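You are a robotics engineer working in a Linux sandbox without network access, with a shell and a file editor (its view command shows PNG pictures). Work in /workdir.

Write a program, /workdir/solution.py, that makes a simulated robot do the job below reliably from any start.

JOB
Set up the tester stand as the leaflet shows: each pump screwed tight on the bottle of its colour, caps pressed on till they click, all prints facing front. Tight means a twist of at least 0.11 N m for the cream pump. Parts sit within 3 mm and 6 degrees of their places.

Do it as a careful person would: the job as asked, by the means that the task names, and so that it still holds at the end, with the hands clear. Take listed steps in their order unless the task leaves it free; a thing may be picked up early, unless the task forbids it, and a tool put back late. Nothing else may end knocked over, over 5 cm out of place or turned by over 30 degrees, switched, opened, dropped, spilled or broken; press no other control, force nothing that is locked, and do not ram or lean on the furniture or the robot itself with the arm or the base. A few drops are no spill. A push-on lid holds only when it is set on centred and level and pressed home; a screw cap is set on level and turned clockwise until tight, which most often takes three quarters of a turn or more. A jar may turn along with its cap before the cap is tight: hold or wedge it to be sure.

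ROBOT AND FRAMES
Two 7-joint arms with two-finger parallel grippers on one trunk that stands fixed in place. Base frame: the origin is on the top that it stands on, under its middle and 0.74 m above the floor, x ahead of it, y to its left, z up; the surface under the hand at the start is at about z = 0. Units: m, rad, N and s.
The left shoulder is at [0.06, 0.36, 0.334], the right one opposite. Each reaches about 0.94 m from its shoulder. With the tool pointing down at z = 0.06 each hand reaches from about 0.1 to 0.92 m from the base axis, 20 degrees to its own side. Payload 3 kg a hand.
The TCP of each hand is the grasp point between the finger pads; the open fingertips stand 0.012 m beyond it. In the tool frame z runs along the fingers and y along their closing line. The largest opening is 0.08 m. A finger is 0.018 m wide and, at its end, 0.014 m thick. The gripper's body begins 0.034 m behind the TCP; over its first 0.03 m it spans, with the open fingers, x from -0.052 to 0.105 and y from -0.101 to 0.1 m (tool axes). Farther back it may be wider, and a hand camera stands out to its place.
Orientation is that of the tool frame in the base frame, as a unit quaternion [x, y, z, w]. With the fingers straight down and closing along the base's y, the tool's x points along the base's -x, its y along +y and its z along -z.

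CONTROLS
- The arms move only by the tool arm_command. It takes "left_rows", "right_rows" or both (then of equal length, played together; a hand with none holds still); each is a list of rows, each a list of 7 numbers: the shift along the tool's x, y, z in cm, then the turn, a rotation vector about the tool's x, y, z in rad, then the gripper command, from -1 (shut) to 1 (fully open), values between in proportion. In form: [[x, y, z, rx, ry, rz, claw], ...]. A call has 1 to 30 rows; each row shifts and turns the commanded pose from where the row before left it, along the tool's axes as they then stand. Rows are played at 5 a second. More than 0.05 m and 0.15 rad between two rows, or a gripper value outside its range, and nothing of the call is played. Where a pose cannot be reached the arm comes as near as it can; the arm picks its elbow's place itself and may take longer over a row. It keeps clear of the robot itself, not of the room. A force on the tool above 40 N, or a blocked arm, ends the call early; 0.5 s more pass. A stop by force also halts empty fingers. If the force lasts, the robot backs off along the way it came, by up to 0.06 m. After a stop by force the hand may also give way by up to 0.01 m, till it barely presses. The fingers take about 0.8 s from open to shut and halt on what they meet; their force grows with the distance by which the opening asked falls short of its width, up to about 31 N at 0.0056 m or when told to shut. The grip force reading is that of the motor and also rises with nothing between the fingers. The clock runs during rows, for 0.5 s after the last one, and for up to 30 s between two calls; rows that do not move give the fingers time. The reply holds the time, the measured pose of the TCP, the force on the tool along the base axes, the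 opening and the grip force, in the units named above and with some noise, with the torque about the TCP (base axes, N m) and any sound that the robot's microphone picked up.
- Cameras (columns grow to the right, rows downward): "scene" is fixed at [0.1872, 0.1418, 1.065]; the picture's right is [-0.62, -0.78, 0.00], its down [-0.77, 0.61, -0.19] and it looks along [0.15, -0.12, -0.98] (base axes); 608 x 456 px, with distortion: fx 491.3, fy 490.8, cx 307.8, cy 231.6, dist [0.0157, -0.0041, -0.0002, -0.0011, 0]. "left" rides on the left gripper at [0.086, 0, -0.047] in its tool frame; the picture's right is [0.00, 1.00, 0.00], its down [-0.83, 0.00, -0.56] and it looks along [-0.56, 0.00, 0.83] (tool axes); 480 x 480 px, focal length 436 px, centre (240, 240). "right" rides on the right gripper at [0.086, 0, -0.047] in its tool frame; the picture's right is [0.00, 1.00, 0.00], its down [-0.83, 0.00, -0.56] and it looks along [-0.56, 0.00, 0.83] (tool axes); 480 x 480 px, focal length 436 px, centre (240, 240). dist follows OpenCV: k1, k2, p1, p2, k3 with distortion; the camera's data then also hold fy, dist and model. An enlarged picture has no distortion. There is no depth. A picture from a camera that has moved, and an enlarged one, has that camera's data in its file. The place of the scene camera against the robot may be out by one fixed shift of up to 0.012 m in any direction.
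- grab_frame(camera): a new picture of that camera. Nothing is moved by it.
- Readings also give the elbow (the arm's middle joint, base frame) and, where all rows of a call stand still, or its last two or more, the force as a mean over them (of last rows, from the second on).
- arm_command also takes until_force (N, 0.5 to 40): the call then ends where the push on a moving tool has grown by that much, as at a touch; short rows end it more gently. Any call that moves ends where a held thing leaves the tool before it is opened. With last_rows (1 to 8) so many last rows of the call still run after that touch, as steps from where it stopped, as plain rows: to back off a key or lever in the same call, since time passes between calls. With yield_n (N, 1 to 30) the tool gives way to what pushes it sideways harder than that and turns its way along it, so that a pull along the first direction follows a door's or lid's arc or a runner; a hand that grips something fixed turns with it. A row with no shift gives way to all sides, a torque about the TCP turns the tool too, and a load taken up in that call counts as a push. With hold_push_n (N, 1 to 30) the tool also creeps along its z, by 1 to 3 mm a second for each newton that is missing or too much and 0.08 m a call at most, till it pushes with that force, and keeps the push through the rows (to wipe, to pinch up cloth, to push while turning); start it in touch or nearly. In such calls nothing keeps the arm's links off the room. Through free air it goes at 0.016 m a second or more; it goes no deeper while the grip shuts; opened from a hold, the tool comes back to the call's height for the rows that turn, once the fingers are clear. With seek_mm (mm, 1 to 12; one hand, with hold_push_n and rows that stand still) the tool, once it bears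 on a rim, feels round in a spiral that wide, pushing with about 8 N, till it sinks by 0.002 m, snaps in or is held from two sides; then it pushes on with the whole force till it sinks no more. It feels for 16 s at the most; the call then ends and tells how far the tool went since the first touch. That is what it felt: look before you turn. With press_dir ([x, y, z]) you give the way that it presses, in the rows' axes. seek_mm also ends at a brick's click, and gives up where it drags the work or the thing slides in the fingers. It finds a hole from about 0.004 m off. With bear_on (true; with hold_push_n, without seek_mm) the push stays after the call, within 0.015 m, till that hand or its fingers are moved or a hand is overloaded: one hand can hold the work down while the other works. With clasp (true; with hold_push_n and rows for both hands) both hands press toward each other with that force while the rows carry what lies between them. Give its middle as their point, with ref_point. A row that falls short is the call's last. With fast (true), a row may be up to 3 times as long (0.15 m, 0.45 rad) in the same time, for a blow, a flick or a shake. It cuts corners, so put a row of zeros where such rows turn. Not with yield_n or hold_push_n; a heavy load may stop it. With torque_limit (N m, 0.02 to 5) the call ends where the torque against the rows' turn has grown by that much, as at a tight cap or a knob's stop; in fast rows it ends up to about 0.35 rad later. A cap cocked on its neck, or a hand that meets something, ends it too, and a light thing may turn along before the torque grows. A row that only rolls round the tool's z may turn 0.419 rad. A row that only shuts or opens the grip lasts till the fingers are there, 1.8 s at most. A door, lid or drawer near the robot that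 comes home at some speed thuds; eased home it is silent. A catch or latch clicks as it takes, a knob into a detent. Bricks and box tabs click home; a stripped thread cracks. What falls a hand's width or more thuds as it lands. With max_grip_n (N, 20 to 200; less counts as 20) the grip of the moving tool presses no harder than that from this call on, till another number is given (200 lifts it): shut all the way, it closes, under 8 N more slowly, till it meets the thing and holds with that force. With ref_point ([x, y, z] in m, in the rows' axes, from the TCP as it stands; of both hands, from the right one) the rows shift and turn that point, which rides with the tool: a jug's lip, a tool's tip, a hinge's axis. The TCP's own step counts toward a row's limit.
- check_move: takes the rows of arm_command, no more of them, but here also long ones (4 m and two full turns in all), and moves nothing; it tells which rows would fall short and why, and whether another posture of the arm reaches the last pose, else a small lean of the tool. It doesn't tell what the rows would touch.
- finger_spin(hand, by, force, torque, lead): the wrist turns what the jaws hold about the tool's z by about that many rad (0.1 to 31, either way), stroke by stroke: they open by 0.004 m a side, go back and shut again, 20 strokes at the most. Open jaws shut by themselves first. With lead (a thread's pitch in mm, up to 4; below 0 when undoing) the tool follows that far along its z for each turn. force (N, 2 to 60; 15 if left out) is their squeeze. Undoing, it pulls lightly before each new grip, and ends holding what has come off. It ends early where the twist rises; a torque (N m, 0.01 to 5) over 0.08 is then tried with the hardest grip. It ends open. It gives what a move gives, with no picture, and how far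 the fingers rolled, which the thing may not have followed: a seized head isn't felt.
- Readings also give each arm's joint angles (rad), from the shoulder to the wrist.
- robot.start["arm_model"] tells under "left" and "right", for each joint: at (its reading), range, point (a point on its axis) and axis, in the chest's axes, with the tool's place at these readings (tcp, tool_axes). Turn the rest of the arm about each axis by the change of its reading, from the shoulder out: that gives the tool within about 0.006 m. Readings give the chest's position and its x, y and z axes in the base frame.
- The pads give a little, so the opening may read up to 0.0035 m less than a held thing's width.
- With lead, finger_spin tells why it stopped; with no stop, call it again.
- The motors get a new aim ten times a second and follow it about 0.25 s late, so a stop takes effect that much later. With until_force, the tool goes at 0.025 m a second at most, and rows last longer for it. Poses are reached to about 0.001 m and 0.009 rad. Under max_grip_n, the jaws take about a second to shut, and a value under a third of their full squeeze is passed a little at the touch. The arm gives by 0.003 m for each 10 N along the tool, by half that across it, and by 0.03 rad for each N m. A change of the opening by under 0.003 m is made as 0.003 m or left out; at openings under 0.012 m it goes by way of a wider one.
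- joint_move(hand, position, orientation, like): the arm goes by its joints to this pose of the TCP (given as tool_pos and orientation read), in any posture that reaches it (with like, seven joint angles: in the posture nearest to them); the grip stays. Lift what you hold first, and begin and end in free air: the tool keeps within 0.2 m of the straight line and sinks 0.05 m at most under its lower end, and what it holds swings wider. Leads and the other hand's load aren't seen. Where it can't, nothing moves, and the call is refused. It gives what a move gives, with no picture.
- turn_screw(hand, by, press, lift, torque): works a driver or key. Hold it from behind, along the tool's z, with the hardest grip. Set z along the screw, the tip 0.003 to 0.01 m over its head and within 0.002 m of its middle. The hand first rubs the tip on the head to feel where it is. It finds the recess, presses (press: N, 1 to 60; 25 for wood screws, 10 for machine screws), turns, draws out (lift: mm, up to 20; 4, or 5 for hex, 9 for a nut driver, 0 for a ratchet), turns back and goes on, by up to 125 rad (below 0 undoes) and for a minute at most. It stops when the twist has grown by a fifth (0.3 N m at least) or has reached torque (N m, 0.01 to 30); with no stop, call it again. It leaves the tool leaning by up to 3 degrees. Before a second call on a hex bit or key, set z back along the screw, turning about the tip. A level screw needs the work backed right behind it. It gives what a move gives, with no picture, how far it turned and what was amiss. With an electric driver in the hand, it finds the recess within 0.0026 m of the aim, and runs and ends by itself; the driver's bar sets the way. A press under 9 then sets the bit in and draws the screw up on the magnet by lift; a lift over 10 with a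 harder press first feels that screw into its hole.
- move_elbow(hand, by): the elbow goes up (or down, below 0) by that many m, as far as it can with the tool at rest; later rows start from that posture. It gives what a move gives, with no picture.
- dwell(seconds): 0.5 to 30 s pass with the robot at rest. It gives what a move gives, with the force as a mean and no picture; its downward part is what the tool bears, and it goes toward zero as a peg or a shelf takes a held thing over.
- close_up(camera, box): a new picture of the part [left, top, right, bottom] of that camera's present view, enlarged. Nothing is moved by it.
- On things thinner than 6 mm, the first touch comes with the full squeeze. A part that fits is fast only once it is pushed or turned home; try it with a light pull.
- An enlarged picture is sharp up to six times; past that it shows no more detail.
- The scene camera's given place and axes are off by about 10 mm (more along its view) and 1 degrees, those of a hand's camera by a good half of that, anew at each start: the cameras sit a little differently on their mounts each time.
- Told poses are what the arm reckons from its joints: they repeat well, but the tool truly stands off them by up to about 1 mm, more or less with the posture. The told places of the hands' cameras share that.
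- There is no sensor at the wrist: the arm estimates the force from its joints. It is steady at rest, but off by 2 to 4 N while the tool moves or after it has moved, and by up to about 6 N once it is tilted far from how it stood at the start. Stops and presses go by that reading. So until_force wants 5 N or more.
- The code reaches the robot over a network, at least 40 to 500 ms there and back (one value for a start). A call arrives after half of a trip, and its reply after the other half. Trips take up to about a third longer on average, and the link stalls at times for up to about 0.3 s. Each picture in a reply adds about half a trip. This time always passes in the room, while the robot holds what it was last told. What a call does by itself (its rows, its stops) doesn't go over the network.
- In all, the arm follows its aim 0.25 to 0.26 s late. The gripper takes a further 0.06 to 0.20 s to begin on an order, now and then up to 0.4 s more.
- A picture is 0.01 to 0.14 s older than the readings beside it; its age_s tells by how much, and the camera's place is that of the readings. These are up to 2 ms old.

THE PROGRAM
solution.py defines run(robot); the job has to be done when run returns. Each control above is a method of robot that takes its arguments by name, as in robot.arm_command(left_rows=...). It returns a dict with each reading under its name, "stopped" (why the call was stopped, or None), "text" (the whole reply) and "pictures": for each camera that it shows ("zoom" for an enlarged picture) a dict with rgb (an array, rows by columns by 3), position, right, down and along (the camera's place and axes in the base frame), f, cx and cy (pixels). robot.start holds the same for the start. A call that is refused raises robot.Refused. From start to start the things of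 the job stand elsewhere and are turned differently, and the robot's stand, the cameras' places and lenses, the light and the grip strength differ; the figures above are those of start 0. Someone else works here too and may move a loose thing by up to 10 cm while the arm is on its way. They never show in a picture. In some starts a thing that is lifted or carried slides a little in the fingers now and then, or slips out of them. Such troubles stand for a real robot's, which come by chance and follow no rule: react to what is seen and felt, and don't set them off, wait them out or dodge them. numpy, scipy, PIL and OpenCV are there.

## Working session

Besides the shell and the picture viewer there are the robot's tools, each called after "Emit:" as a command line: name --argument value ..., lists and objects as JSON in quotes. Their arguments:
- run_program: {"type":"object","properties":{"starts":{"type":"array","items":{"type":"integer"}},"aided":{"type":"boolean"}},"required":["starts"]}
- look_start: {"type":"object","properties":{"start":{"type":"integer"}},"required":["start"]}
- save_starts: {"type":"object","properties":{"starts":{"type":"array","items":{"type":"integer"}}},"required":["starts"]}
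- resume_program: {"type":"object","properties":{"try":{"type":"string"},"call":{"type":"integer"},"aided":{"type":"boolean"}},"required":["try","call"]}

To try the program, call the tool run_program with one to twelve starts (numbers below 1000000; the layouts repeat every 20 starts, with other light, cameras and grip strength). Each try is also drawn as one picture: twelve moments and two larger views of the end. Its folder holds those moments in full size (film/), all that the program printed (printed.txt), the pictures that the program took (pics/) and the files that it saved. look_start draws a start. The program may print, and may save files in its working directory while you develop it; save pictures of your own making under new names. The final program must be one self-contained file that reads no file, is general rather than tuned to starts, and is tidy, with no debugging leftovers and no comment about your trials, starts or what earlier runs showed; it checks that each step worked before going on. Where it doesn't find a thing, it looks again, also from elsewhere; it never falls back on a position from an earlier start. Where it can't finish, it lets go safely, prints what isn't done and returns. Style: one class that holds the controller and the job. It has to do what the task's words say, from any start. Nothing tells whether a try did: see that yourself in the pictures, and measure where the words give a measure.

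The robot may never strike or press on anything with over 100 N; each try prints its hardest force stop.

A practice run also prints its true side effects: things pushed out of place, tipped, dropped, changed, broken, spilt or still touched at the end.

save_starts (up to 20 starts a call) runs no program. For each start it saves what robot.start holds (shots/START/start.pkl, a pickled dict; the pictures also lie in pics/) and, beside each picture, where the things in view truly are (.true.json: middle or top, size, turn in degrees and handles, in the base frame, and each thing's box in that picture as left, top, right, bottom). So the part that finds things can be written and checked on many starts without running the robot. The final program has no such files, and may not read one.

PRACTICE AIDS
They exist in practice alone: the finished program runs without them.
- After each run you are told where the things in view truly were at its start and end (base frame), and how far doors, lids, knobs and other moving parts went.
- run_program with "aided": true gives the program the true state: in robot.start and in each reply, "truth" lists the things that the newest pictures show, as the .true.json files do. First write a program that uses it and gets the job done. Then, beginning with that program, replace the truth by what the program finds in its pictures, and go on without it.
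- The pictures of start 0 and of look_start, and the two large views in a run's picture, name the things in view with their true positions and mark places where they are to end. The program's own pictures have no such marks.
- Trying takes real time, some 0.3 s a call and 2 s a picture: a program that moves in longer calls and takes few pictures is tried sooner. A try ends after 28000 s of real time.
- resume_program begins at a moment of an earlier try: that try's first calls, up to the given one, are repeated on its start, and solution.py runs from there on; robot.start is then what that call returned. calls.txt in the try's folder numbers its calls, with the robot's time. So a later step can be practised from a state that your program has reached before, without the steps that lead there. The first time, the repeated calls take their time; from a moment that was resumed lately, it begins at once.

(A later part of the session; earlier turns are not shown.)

```bash
cd /workdir && cat src/30_vision.py
```

```text
    # Pictures

    def view_of(self, picture, camera):
        """A picture with its camera's data, in colours relative to the table's."""
        rgb = cv2.GaussianBlur(np.asarray(picture["rgb"], np.float32), (0, 0), 0.6)
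        told = shift(*picture["position"])
        told[:3, :3] = Rotation.from_matrix(
            np.array([picture["right"], picture["down"], picture["along"]]).T).as_matrix()
        return Record(camera=camera, told=told, error=np.eye(4), raw=rgb, masks={},
                      balls=POLE,
                      focal=np.array([picture["f"], picture.get("fy", picture["f"])]),
                      centre=np.array([picture["cx"], picture["cy"]]) - 0.5,
                      lens=np.array(picture.get("dist", np.zeros(5)), float),
                      size=np.array(rgb.shape[1::-1]))

    def snapshot(self, camera):
        """A new picture, with balls round the robot as it then stood."""
        view = self.view_of(self.call("grab_frame", camera=camera)["pictures"][camera], camera)
        for arm in self.arms.values():
            centres, radii = self.arm_balls(arm, self.posture(arm), self.hand_balls(self.width(arm)))
            radii += np.where(np.arange(len(radii)) < len(arm.radii), -0.012, 0.0025)
            view.balls = np.vstack([view.balls, np.column_stack([centres, radii])])
        return view

    def robot_depths(self, view):
        """How far off the robot itself stands in each pixel."""
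        if "robot" not in view.masks:
            view.masks["robot"] = np.full(view.size[::-1], 9, np.float32)
            pixels, depths = self.project(view, view.balls[:, :3])
            for index in np.argsort(-depths):
                radius, depth = view.balls[index, 3], depths[index]
                if depth > radius + 0.01:
                    cv2.circle(view.masks["robot"], tuple(map(int, pixels[index])),
                               int(radius * view.focal[0] / depth), float(depth), -1)
        return view.masks["robot"]

    def eye(self, view):
        return view.told @ self.mount[view.camera] @ view.error

    def project(self, view, points):
        """Pixels and depths of points of the base frame."""
        eye = self.eye(view)
        seen = (points - eye[:3, 3]) @ eye[:3, :3]
        flat = seen[..., :2] / np.maximum(seen[..., 2:], 0.01)
        square = np.minimum((flat ** 2).sum(-1, keepdims=True), 1.0)
        flat = flat * (1 + square * (view.lens[0] + square * view.lens[1]))
        return flat * view.focal + view.centre, seen[..., 2]

    def point_at(self, view, pixels, height):
        """Where the rays through these pixels meet a level plane."""
        eye = self.eye(view)
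        flat = (np.asarray(pixels, float) - view.centre) / view.focal
        flat = flat / (1 + view.lens[0] * (flat ** 2).sum(-1, keepdims=True))
        rays = np.concatenate([flat, np.ones_like(flat[..., :1])], -1) @ eye[:3, :3].T
        return eye[:3, 3] + rays * (height - eye[2, 3]) / np.minimum(rays[..., 2:], -0.05)

    @staticmethod
    def sample(image, pixels):
        if not len(pixels):
            return np.zeros(pixels.shape[:-1] + image.shape[2:])
        places = pixels.reshape(len(pixels), -1, 2).astype(np.float32)
        values = cv2.remap(image, places, None, cv2.INTER_LINEAR, borderMode=cv2.BORDER_REPLICATE)
        return values.reshape(pixels.shape[:-1] + image.shape[2:])

    @staticmethod
    def chroma(rgb):
        """Redness, yellowness and brightness."""
        red, green, blue = np.moveaxis(rgb, -1, 0)
        total = red + green + blue
        scale = 1.5 / (total + 0.2)
        return (red - green) * scale, ((red + green) / 2 - blue) * 1.15 * scale, total / 3

    def balance(self, views):
        """Learns the colour that the table has in a camera: the commonest warm one."""
        rgb = np.concatenate([view.raw[::4, ::4].reshape(-1, 3) for view in views])
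        red, yellow, bright = self.chroma(rgb / 150)
        warm = (bright > 0.45) & (bright < 1.55) & (yellow > 0.05)
        counts, reds, yellows = np.histogram2d(
            red[warm], yellow[warm], [np.arange(-0.1, 0.2, 0.004), np.arange(0, 0.32, 0.004)])
        counts = cv2.GaussianBlur(counts, (0, 0), 2)
        peaks = np.argwhere((counts == cv2.dilate(counts, np.ones((7, 7))))
                            & (counts > 0.3 * counts.max()))
        row, column = peaks[peaks[:, 1].argmax()]
        table = warm & (np.hypot(red - reds[row] - 0.002, yellow - yellows[column] - 0.002) < 0.02)
        self.table_colour[views[0].camera] = np.median(rgb[table], 0)
        for view in views:
            view.masks = {}

    def mask(self, view, colour):
        """How much each pixel has this colour, from 0 to 255."""
        if colour not in view.masks:
            red, yellow, bright = self.chroma(
                cv2.GaussianBlur(view.raw, (0, 0), 0.8) / self.table_colour[view.camera].astype(np.float32))
            warmth, across = 0.55 * red + 0.83 * yellow, red - 0.68 * yellow
            shares = {
                "green": ramp(-red, 0.05, 0.14) * ramp(yellow, -0.08, -0.03),
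                "pink": ramp(across, 0.05, 0.14) * ramp(red, 0.04, 0.1),
                "orange": ramp(warmth, 0.22, 0.34) * ramp(red, 0.11, 0.17),
                "yellow": ramp(-across, 0.045, 0.085) * ramp(red, -0.05, -0.02),
                "wood": ramp(warmth, 0.08, 0.16) * ramp(-warmth, -0.42, -0.34) * ramp(-abs(across), -0.07, -0.04),
                "teal": ramp(-red, 0.045, 0.075) * ramp(-yellow, 0.06, 0.1) * ramp(bright, 0.4, 0.5),
                "white": ramp(-yellow, 0.02, 0.05) * ramp(-abs(red + 0.015), -0.05, -0.035) * ramp(bright, 0.4, 0.55),
                "slate": np.maximum(ramp(-yellow, 0.04, 0.08) * ramp(-bright, -1.1, -0.9), ramp(-bright, -0.2, -0.12)),
            }
            view.masks.update({name: (255 * share).astype(np.uint8) for name, share in shares.items()})
        return view.masks[colour]

    def share(self, view, colour, pixels):
        return self.sample(self.mask(view, colour), pixels) / 255

    def tone(self, view, pixels):
        """The colours at some pixels, relative to the table's."""
        return self.sample(view.raw, pixels) / self.table_colour[view.camera]

    # Fitting models to pictures

    @staticmethod
    def behind(eye, points, boxes, grow):
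        """Which points have one of the boxes between them and the eye."""
        way = eye - points
        way = np.where(abs(way) < 1e-9, 1e-9, way)[:, None]
        near = (boxes[:, 0] - grow - points[:, None]) / way
        far = (boxes[:, 1] + grow - points[:, None]) / way
        enter, leave = np.minimum(near, far).max(-1), np.maximum(near, far).min(-1)
        return ((enter < leave) & (leave > 0) & (enter < 1)).any(1)

    def visible(self, view, points, thing):
        """Which points lie in the picture, not hidden by the robot or by other things."""
        pixels, depth = self.project(view, points)
        shown = (depth > 0.03) & ((pixels > 4) & (pixels < view.size - 5)).all(1)
        column, row = np.clip(pixels, 0, view.size - 1).astype(int).T
        shown &= self.robot_depths(view)[row, column] > depth - 0.012
        eye = self.eye(view)[:3, 3]
        for other in self.things.values():
            if other is not thing and other.pose is not None and shown.any():
                local = apply(inverse(other.pose), np.vstack([eye, points]))
                lifted = local[1:] + unit(local[0] - local[1:]) * 0.004
                shown &= ~self.behind(local[0], lifted, other.shape.boxes, 0.0007)
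        return shown

    def in_front(self, view, pose, hull):
        """The part of a convex piece that lies before the camera."""
        ahead = self.project(view, apply(pose, hull))[1][:, None] - 0.025
        front = ahead[:, 0] > 0
        part = ahead[front, None] / (ahead[front, None] - ahead[~front])
        cuts = hull[front, None] + part * (hull[~front] - hull[front, None])
        return np.vstack([hull[front], cuts.reshape(-1, 3)])

    def outline(self, view, thing, pose, coloured=False):
        """Visible points on the outline of a thing or of its coloured part, with outward
        normals in the picture."""
        points, normals, polygons = [], [], []
        for hull in thing.shape.patches if coloured else thing.shape.hulls:
            if coloured and thing.colour == "white":  # lower down it takes on the table's colour
                hull = hull[(hull - thing.shape.middle) @ pose[2, :3] > -MM]
            hull = self.in_front(view, pose, hull)
            if len(hull) < 4:
                return np.zeros((0, 3)), np.zeros((0, 2))
            pixels, depth = self.project(view, apply(pose, hull))
            ring = cv2.convexHull(pixels.astype(np.float32), returnPoints=False)[:, 0]
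            ring = np.append(ring, ring[0])
            sides = np.diff(pixels[ring], axis=0)
            outward = unit(sides[:, ::-1] * [1, -1])
            arc = np.append(0, np.cumsum(length(sides) + 1e-6))
            step = max(3.0, thing.shape.size / 50 * view.focal[0] / depth.mean())
            where = np.interp(np.arange(step / 2, arc[-1], step), arc, np.arange(len(arc)))
            side = where.astype(int)
            points.append(hull[ring[side]] + (where - side)[:, None]
                          * (hull[ring[side + 1]] - hull[ring[side]]))
            normals.append(outward[side])
            polygons.append((outward, (outward * pixels[ring[:-1]]).sum(1)))
        owner = np.repeat(np.arange(len(points)), [len(part) for part in points])
        points, normals = np.concatenate(points), np.concatenate(normals)
        eye = apply(inverse(pose), self.eye(view)[None, :3, 3])[0]
        keep = ~self.behind(eye, points, thing.shape.shades, 0.0)
        points = apply(pose, points)
        pixels = self.project(view, points)[0] + normals
        for index, (outward, offset) in enumerate(polygons):
            keep &= (owner == index) | ((pixels @ outward.T - offset).max(1) > 1)
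        keep &= self.visible(view, points, thing)
        return points[keep], normals[keep]

    def inner_lines(self, view, thing, pose):
        """Visible points on the lines within a thing's outline, with their normals."""
        points, ways, facing = np.moveaxis(thing.shape.lines, 1, 0)
        eye = apply(inverse(pose), self.eye(view)[None, :3, 3])[0]
        keep = (unit(eye - points) * facing).sum(1) > 0.2
        keep &= ~self.behind(eye, points, thing.shape.boxes, -0.0003)
        ahead, points = apply(pose, points + ways * MM), apply(pose, points)
        keep &= self.visible(view, points, thing)
        along = self.project(view, ahead[keep])[0] - self.project(view, points[keep])[0]
        return points[keep], unit(along[:, ::-1] * [1, -1])

    @staticmethod
    def crossings(pixels, normals, steps):
        """Pixels across each edge, in three rows along it."""
        along = normals[:, None, None, ::-1] * [1, -1] * np.array([-2, 0, 2])[:, None]
        return pixels[:, None, None] + normals[:, None, None] * steps[:, None, None] + along

    def colour_steps(self, view, colour, pixels, normals, reach):
        """How far outward the colour ends at each point, and how clearly."""
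        width = int(np.clip(reach / 3, 2, 6))
        steps = np.arange(-int(reach) - width, int(reach) + width) + 0.5
        profile = self.share(view, colour, self.crossings(pixels, normals, steps)).mean(2)
        total = np.cumsum(np.pad(profile, ((0, 0), (1, 0))), 1)
        drop = (2 * total[:, width:-width] - total[:, :-2 * width] - total[:, 2 * width:]) / width
        offsets = np.arange(-int(reach), int(reach) + 1)
        best = (drop * np.exp(-0.3 * (offsets / reach) ** 2)).argmax(1)
        return offsets[best], ramp(drop[np.arange(len(best)), best], 0.2, 0.6)

    def sharp_edges(self, view, pixels, normals, reach):
        """The nearest edge at each point to a fraction of a pixel, and how clear it is."""
        steps = np.arange(-reach - 1, reach + 1.1, 0.5)
        profile = self.tone(view, self.crossings(pixels, normals, steps)).mean(2)
        slope = length(profile[:, 2:] - profile[:, :-2])
        before, peak, after = slope[:, :-2], slope[:, 1:-1], slope[:, 2:]
        steps = steps[2:-2]
        worth = np.sqrt(peak) * (peak >= before) * (peak >= after) * np.exp(-0.5 * (steps / reach) ** 2)
        best = np.arange(len(worth)), worth.argmax(1)
        bend = np.minimum(before[best] - 2 * peak[best] + after[best], -1e-9)
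        offsets = steps[best[1]] + np.clip(0.25 * (before[best] - after[best]) / bend, -0.25, 0.25)
        return offsets, ramp(peak[best], 0.008, 0.03) * (worth[best] > 0)

    def edge_errors(self, view, thing, pose, reach):
        """Model points, how they move the picture's edges, and how far off they are (m).
        A reach above 0 looks that far for the end of the thing's colour, one below 0 for a
        sharp edge; 0 takes the sharp edges close by, with those inside the outline."""
        points, normals = self.outline(view, thing, pose, reach > 0)
        if not reach:
            points, normals = map(np.concatenate, zip((points, normals),
                                                      self.inner_lines(view, thing, pose)))
        if len(points) < 6:
            return None
        pixels, depth = self.project(view, points)
        pixel = depth / view.focal[0]
        if reach > 0:
            offsets, clear = self.colour_steps(view, thing.colour, pixels, normals, max(3, reach / pixel.mean()))
            spread = np.maximum(pixel, reach / 3)
        else:
            offsets, clear = self.sharp_edges(view, pixels, normals,
                                              np.clip(round((-reach or 0.0008) / pixel.mean()), 2, 8))
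            spread = np.hypot(0.4 * pixel, 0.00015)
        inward = -(normals * (pixels - view.centre) / view.focal).sum(1)
        return points, np.column_stack([normals, inward]), offsets * pixel, spread, clear

    def fit(self, thing, views, pose, freedom, reaches, origin=None, calibrate=False):
        """Moves a pose till the model lies on the pictures' edges. freedom tells how far it
        may shift and turn (m, rad): about its middle, or in the frame origin. With
        calibrate, the camera's place on its mount and the arm's error in each picture are
        fitted as well."""
        axes = np.eye(3) if origin is None else origin[:3, :3]
        if calibrate:
            freedom = np.concatenate([freedom, MOUNT_ERROR, *[ARM_ERROR] * len(views)])
        stiffness, moved = 1 / np.square([*freedom, EDGE_ERROR]), np.zeros(len(freedom) + 1)
        for reach in reaches:
            pivot = apply(pose, thing.shape.middle[None])[0] if origin is None else origin[:3, 3]
            rows = []
            for view in views:
                found = self.edge_errors(view, thing, pose, reach)
                if found is None:
                    continue
                points, push, error, spread, clear = found
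                eye = self.eye(view)
                way, seen = push @ eye[:3, :3].T, (points - eye[:3, 3]) @ eye[:3, :3]
< truncated lines 266-339 >
...pths / view.focal[0]) ** 2 / thing.shape.area
        keep = (share > 0.2) & (share < 3) & (length(places[:, :2]) < 1.1)
        keep &= self.visible(view, places, thing) & (self.room_gaps(places, 0.0, [thing]) > 0.002)
        return [(min(part, 1 / part), view, pixel) for part, pixel in zip(share[keep], centres[1:][keep])]

    def guesses(self, thing, views, level):
        """Sets of poses that a thing may have at one place, the likelier places first. It lies
        at this level over the table."""
        holder, places = HOLDERS.get(thing.kind, (None, ()))
        if holder and self.things[holder].pose is not None and not level:
            yield [self.things[holder].pose @ place for place in places]
        if thing.last_seen is not None and thing.seat is not None and not level:
            yield [self.first_rest(thing)]
            if thing.kind == "card" and self.things[holder].pose is not None:
                yield self.things[holder].pose @ places[0] @ askew_in_slot(0.024)
                yield thing.seat @ askew_in_slot(0.022)
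        rests = [shift(z=level) @ resting(thing.shape, up) for up in thing.shape.rests]
        heights = [apply(rest, thing.shape.middle[None])[0, 2] for rest in rests]
        found = [blob for view in views if rests for blob in self.blobs(thing, view, heights[0])]
        for _, view, pixel in sorted(found, key=lambda blob: -blob[0])[:10]:
            reach, poses = min(thing.shape.size / 8, 0.025), []
            asides = [np.zeros(3), *(circle(50, 0, 6) if thing is self.stand else ())]
            for rest, height in zip(rests, heights):
                place = self.point_at(view, pixel, height) * [1, 1, 0]
                yaws = np.linspace(0, 2 * np.pi, thing.shape.turns if upright(rest) else 9, endpoint=False)
                fits = [self.fit(thing, [view], frame(place + aside, yaw * UP) @ rest, LOOSE,
                                 (reach, reach / 2, reach / 3)) for aside, yaw in product(asides, yaws)]
                poses += sorted(fits, key=lambda pose: -self.credit(thing, [view], pose, reach / 4))[:1 + len(asides)]
            yield poses

    def credit(self, thing, views, pose, slack=0.002):
        """The support of a pose, less where little of it shows."""
        share, count = self.support(thing, views, pose, slack)
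        return share * count / (count + 10)

    def merit(self, thing, views, pose):
        """How well a pose agrees with both the colours and the edges, from 0 to 1."""
        return (self.credit(thing, views, pose) + self.snugness(thing, views, pose, EDGE_ERROR)) / 2

    def refined(self, thing, views, pose, freedom=NEAR):
        """A pose fitted from up to a centimetre off. The card can only lean in its slot."""
        if thing.kind != "card":
            return self.fit(thing, views, pose, freedom, (0.008, 0.005, 0.003, -0.002, 0, 0))
        fits = [self.fit(thing, views, pose @ spin(x=lean), LEANING, (-0.002, -0.0015, -0.001, 0, 0), pose)
                for lean in np.linspace(-2.5, 2.5, 5) * DEGREE]
        return max(fits, key=lambda fit: self.snugness(thing, views, fit, EDGE_ERROR))

    def has_room(self, thing, pose):
        """Whether a thing in this pose sits in its seat, or its core keeps out of all other things."""
        low, high = thing.shape.boxes[0]
        core = (low + high) / 2 + 0.35 * (high - low) * np.array(list(product((-1, 0, 1), repeat=3)))
        return self.in_place(thing, pose) or self.room_gaps(apply(pose, core), 0.0, [thing], floor=0).min() > 0

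    def best_views(self, thing, views, pose):
        """The few pictures that show most of a thing; a corner, or the card's edge, fits many things."""
        def shown(view):
            facing = abs(unit(self.eye(view)[:3, 3] - pose[:3, 3]) @ pose[:3, 1]) if thing.kind == "card" else 1
            return len(self.outline(view, thing, pose)[0]) * min(facing, 0.3)

        return sorted(views, key=shown, reverse=True)[:3]

    def locate(self, thing, views):
        """Looks for a thing all over some pictures; tells whether it was found. Once it has
        been lost, it may have either end up, or lie askew on something."""
        best, found, thing.pose, lost = 0.0, None, None, thing.last_seen is not None
        for level in (0, 0.008, 0.025):
            for poses in self.guesses(thing, views, level):
                for pose in poses:
                    some = self.best_views(thing, views, pose)
                    for reach in (0.02, 0.015, 0.01, 0.006) if level else ():
                        pose = self.fit(thing, some, pose, ASKEW, (reach, reach))
                    pose = self.refined(thing, some, pose, ASKEW if level else NEAR)
                    merit = self.merit(thing, some, pose) - 0.05 * (not upright(pose)) - 0.1 * (level > 0)
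                    if merit > best and self.credit(thing, some, pose) > 0.42 and self.has_room(thing, pose):
                        best, found = merit, pose
                if best > 0.75:
                    break
            if best > 0.65 or not lost:
                break
        thing.pose = found if best > lost * (0.6 if thing.kind == "card" else 0.52) else None
        thing.votes = np.array([0.0 if lost or upright(twin) else -10.0 for twin in thing.shape.twins])
        return thing.pose is not None

    def confirm(self, thing, views):
        """Refines a thing's pose where it was last seen; tells whether it is still there.
        The card's place is that of its rest, which shows from all sides."""
        pose, rest = thing.pose, self.things["rest"]
        slotted = inverse(rest.pose) @ pose if thing.kind == "card" and rest.pose is not None else None
        if slotted is not None and (abs(slotted[:2, 3]) < (0.11, 0.01)).all():
            if not self.confirm(rest, views):
                return False
            pose = (rest.pose @ frame(slotted[:3, 3] * [1, 0, 1], np.arcsin(slotted[0, 2]) * Y)
                    @ spin(z=np.pi * (slotted[0, 0] < 0)))
        fitted = self.refined(thing, views, pose)
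        snug = self.snugness(thing, views, fitted, EDGE_ERROR) > 0.45
        there = self.credit(thing, views, fitted) > (0.15 if snug else 0.4)
        if there:
            thing.pose = pose if thing.kind == "card" else fitted
        return there

    def read_mark(self, thing, views):
        """Turns a thing's pose into the twin of it whose print or opening the pictures show."""
        if thing.kind in MARKS:
            twins = thing.shape.twins
            thing.votes += [sum(self.mark_shows(thing, view, thing.pose @ twin) for view in views) for twin in twins]
            best = thing.votes.argmax()
            thing.pose, thing.votes = thing.pose @ twins[best], thing.votes[np.arange(len(twins)) ^ best]

    @staticmethod
    def certainty(thing):
        return thing.votes[0] - thing.votes[1:].max(initial=-10)

    def mark_shows(self, thing, view, pose):
        """Up to 1 where the mark shows as the pose has it, down to -1 where it does not."""
        points, normal = apply(pose, MARKS[thing.kind][0]), pose[:3, :3] @ MARKS[thing.kind][1]
        way = self.eye(view)[:3, 3] - points.mean(0)
        facing = unit(way) @ normal
        shown = self.visible(view, points, thing)
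        if facing < 0.2 or shown.mean() < 0.5:
            return 0.0
        pixels = self.project(view, points)[0]
        tones = self.tone(view, pixels)
        if thing.kind == "bottle":  # a white label
            label = np.median(tones[shown], 0)
            marked = ramp(label.min() / label.max(), 0.65, 0.85)
        elif thing.kind == "cap":  # a dark hollow within the rim
            edge, hollow = np.median(tones[:, 1].reshape(2, -1), axis=1)
            marked = ramp(1 - hollow / edge, 0.08, 0.25)
        elif thing.kind == "block":  # fine lettering in the upper rows alone
            rows = tones[:, 1].reshape(-1, 6)
            fine, coarse = (gaussian_filter1d(rows, blur, axis=0) for blur in (0.8, 4))
            ink = (abs(fine - coarse) / coarse.max(1, keepdims=True))[shown.reshape(-1, 6).mean(1) > 0.4]
            marked = ramp(np.median(ink[:, 3:]) - np.median(ink[:, :3]), 0.004, 0.02)
        else:  # a coloured band
            marked = ramp(self.share(view, thing.colour, pixels[shown]).mean(), 0.1, 0.4)
        return (2 * marked - 1) * shown.mean() * ramp(facing * 0.3 / length(way), 0.12, 0.6)

    # Looking about

    def viewpoint(self, arms, target, distance, headings=None, leans=(0, 20, 34), thing=None):
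        """The easiest arm and posture from which a camera sees a point, or None. The camera
        looks toward a heading (rad), leaning from straight down (degrees)."""
        headings = np.arange(0, 360, 30) * DEGREE if headings is None else headings
        choices = []
        for heading, lean in product(headings, np.array(leans) * DEGREE):
            eye = target - distance * np.array([np.sin(lean) * np.cos(heading),
                                                np.sin(lean) * np.sin(heading), -np.cos(lean)])
            pose = shift(*eye) @ pointing(heading, lean - CAMERA_PITCH) @ shift(*-CAMERA_PLACE)
            sight = np.linspace(target + 0.05 * unit(eye - target), eye, 14)
            hidden = (self.room_gaps(sight, 0.0, [thing]) < 0.012).any()
            for arm in arms:
                carried = self.carried_by(arm)
                other = self.other(arm)
                if min(self.hand_gaps(pose[None], carried)) > 0.02:
                    found = self.best_posture(arm, [pose], carried,
                                              partner=None if other.load else self.parking(other))
                    if found:
                        choices.append((found[0] + 3 * hidden + 0.6 * (arm is not self.active), arm, found[1]))
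        return min(choices, key=lambda choice: choice[0])[1:] if choices else None

    def look_at(self, target, distance, arms=None, **options):
        """A list with a picture of a point from a hand's camera; empty if none can see it."""
        for _ in range(2):
            found = self.viewpoint(arms or self.arms.values(), target, distance, **options)
            if found:
                with suppress(NoWay):
                    self.take_turn(*found)
                    return [self.snapshot(found[0].hand)]
        return []

    def find_stand(self):
        """Finds the stand in the scene camera; else the arms draw in, and their cameras help."""
        stand, best, found = self.stand, 0.45, None
        for reach, inward in ((None, 0), (0.36, 0), (0.3, 60), (0.3, 100)):
            for arm in self.arms.values() if reach else ():
                place = arm.base + unit((self.tool(arm)[:3, 3] - arm.base) * [1, 1, 0]) * reach + 0.38 * UP
                self.glide(arm, shift(*place) @ pointing(-np.sign(arm.base[1]) * inward * DEGREE))
            for camera in ("scene", *HANDS) if reach else ("scene",):
                views = [self.snapshot(camera)]
                self.balance(views)
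                if self.locate(stand, views):
                    shown = self.visible(views[0], apply(stand.pose, stand.shape.corners), stand).mean()
                    merit = self.merit(stand, views, stand.pose) * ramp(shown, 0.2, 0.7)
                    best, found = max((best, found), (merit, stand.pose), key=lambda fit: fit[0])
            if best > 0.58:
                break
        stand.pose = found
        if found is None:
            raise Setback("the stand was not found")
        self.furnish()

    def furnish(self):
        """Tells from the stand's pose where the furniture is and where each part belongs."""
        if self.stand.pose[:2, 1] @ self.stand.pose[:2, 3] < 0:
            self.stand.pose = self.stand.pose @ spin(z=np.pi)
        self.things["room"].pose = self.stand.pose
        self.things["leaflet"].pose = self.stand.pose @ frame((0, 0.228, 0.14), (-29 * DEGREE, 0, 0))
        seats = {"block": (0, -54, 12), "card": (0, 60, 12)}
        for number, (colour, x) in enumerate(zip(COLOURS, (-85, 0, 85)), 1):
            seats.update({f"{colour} bottle": (x, 0, 12), f"{colour} pump": (x, 0, 94), f"cap {number}": (x, 0, 111)})
        for name, place in seats.items():
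            self.things[name].seat = self.stand.pose @ shift(*np.array(place) * MM)

    def calibrate(self, arm):
        """Learns how a hand's camera sits on its mount, from views of the stand."""
        middle = self.stand.pose[:3, 3]
        outward = np.arctan2(*(middle - arm.base)[1::-1])
        views, self.mount[arm.hand] = [], np.eye(4)
        for heading, leans, distance, ahead, aside in (
                (-100, (10, 25), 0.38, 0, 0.08), (-35, (35, 25), 0.45, 0, -0.1), (0, (-5, 5), 0.33, -0.05, 0),
                (0, (20, 10), 0.5, 0.1, 0), (35, (35, 25), 0.38, 0, 0.08), (100, (10, 25), 0.38, 0, -0.08)):
            heading = outward + heading * DEGREE
            target = middle + (spin(z=heading) @ shift(ahead, aside))[:3, 3]
            views += self.look_at(target, distance, [arm], leans=leans, thing=self.stand,
                                  headings=heading + np.array([-15, 0, 15]) * DEGREE)
        if len(views) < 3:
            raise Setback(f"the {arm.hand} camera cannot be brought over the stand")
        self.balance(views)
        pose = self.stand.pose
        for reaches in ((0.04, 0.03, 0.02, 0.012, 0.008, 0.005, 0.003), (-0.004, -0.003, -0.002, -0.002, 0, 0, 0, 0)):
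            pose = self.fit(self.stand, views, pose, (0.03, 0.03, 1e-6, 1e-6, 1e-6, 0.1), reaches,
                            calibrate=True)
            self.balance(views)
        if self.credit(self.stand, views, pose) < 0.5:
            raise Setback(f"the {arm.hand} camera does not see the stand where it should")
        self.stand.pose = pose
        self.furnish()
        return views

    def missing(self):
        return [thing for thing in self.things.values() if thing.colour and thing.pose is None]

    def take_stock(self, views):
        """Looks for the missing things, and measures them once all that hides them is known."""
        for thing in [thing for thing in self.missing() if self.locate(thing, views)]:
            self.confirm(thing, views)
            self.read_mark(thing, views)

    def survey(self, views=()):
        """Looks over the table, and again from elsewhere while something is missing."""
        views = list(views)
        spots = [(-0.22, 0.08), (-0.46, 0.06), (-0.42, -0.16), (-0.15, -0.2),
                 (0.12, -0.22), (0.4, -0.18), (0.32, 0.08)]
        wider = [(0.55, 0.05), (0.2, 0.15), (0, -0.3), (-0.1, 0.1), (-0.3, -0.05), (-0.6, -0.1), (-0.6, 0.2)]
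        for leans, spots in (((0, 15), spots), ((25, 35), wider), ((35, 45), spots)):
            for x, y in spots:
                views += self.look_at((self.stand.pose @ shift(x, y))[:3, 3], 0.44, leans=leans)
            self.take_stock(views)
            if not self.missing():
                return
```

```bash
cd /workdir && sed -n 262,342p src/30_vision.py
```

```text
                    continue
                points, push, error, spread, clear = found
                eye = self.eye(view)
                way, seen = push @ eye[:3, :3].T, (points - eye[:3, 3]) @ eye[:3, :3]
                slopes = [way @ axes, np.cross(points - pivot, way) @ axes]
                if calibrate:
                    own = -np.column_stack([push, np.cross(seen, push)])
                    slopes += [own] + [own * (other is view) for other in views]
                weight = clear * min(1, 60 / len(points))
                rows.append(np.column_stack([error, spread, weight, *slopes, np.ones(len(points))]))
            if not rows:
                continue
            rows = np.concatenate(rows)
            (error, spread, clear), slopes = rows[:, :3].T, rows[:, 3:]
            step = np.zeros(len(moved))
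            for looseness in (4, 2, 1.5, 1.5, 1.5):
                weight = clear / (spread ** 2 + ((error - slopes @ step) / looseness) ** 2)
                step = np.linalg.solve((slopes.T * weight) @ slopes + np.diag(stiffness),
                                       (slopes.T * weight) @ error - stiffness * moved)
            moved[:-1] += step[:-1]
            pose = frame(pivot + axes @ step[:3], axes @ step[3:6]) @ shift(*-pivot) @ pose
            if calibrate:
                mount, *errors = (frame(*part) for part in step[6:-1].reshape(-1, 2, 3))
                self.mount[views[0].camera] = self.mount[views[0].camera] @ mount
                for view, error in zip(views, errors):
                    view.error = view.error @ error
        return pose

    def snugness(self, thing, views, pose, slack=0.0):
        """The share of a model's edges that lie right on edges in the pictures."""
        scores = []
        for *_, error, spread, clear in filter(None, (self.edge_errors(view, thing, pose, 0) for view in views)):
            error = error - np.clip(np.median(error), -EDGE_ERROR, EDGE_ERROR)
            scores.append(clear * np.exp(-(error / (2 * spread + slack)) ** 2))
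        return sum(map(sum, scores)) / (sum(map(len, scores)) + 5)

    def refit(self, thing, views, freedom=(0.002, 0.002, 1e-6, 1e-6, 1e-6, 0.004)):
        """The pose, within a few millimetres of the known one, that fits some pictures best."""
        fits = [self.fit(thing, views, shift(x, y) @ thing.pose, freedom, (-0.0015, -0.001, 0, 0))
                for x, y in product((0, -0.002, 0.002), repeat=2)]
        return max(fits, key=lambda pose: self.snugness(thing, views, pose)
                   * np.exp(-(length(pose[:3, 3] - thing.pose[:3, 3]) / 0.007) ** 2))

    def support(self, thing, views, pose, slack=0.002):
        """The share of the outline where the thing's colour ends, and how many points show.
        The card has no one colour, so any sharp edge counts for it."""
        total = count = 0
        for view in views:
            points, normals = self.outline(view, thing, pose, thing.kind != "card")
            if len(points):
                pixels, depth = self.project(view, points)
                step = normals * np.maximum(2.0, slack * view.focal[0] / depth)[:, None]
                if thing.kind == "card":
                    offsets, clear = self.sharp_edges(view, pixels, normals, 4)
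                    total += (clear * (abs(offsets) < 1.5)).sum()
                else:
                    deep, inside, outside = (self.share(view, thing.colour, pixels + way * step) for way in (-2, -1, 1))
                    total += (np.maximum(deep, inside) - outside).sum()
                count += len(points)
        return total / max(count, 1), count

    # Finding things

    def blobs(self, thing, view, height):
        """Pixels where a patch of the thing's colour and size shows, with how well its size fits."""
        mask = ((self.mask(view, thing.colour) > 127) & (self.robot_depths(view) > 5)).astype(np.uint8)
        for other in self.things.values():
            known = other.pose is not None and other is not thing and other is not self.stand
            for hull in other.shape.hulls if known else ():
                pixels, depth = self.project(view, apply(other.pose, hull))
                if depth.min() > 0.03:
                    cv2.fillConvexPoly(mask, cv2.convexHull(pixels.astype(np.int32)), 0)
        mask = cv2.morphologyEx(mask, cv2.MORPH_OPEN, np.ones((3, 3), np.uint8))
        mask = cv2.morphologyEx(mask, cv2.MORPH_CLOSE, np.ones((7, 7), np.uint8))
        _, _, stats, centres = cv2.connectedComponentsWithStats(mask)
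        places = self.point_at(view, centres[1:], height)
        depths = self.project(view, places)[1]
        share = stats[1:, cv2.CC_STAT_AREA] * (depths / view.focal[0]) ** 2 / thing.shape.area
        keep = (share > 0.2) & (share < 3) & (length(places[:, :2]) < 1.1)
        keep &= self.visible(view, places, thing) & (self.room_gaps(places, 0.0, [thing]) > 0.002)
        return [(min(part, 1 / part), view, pixel) for part, pixel in zip(share[keep], centres[1:][keep])]
```

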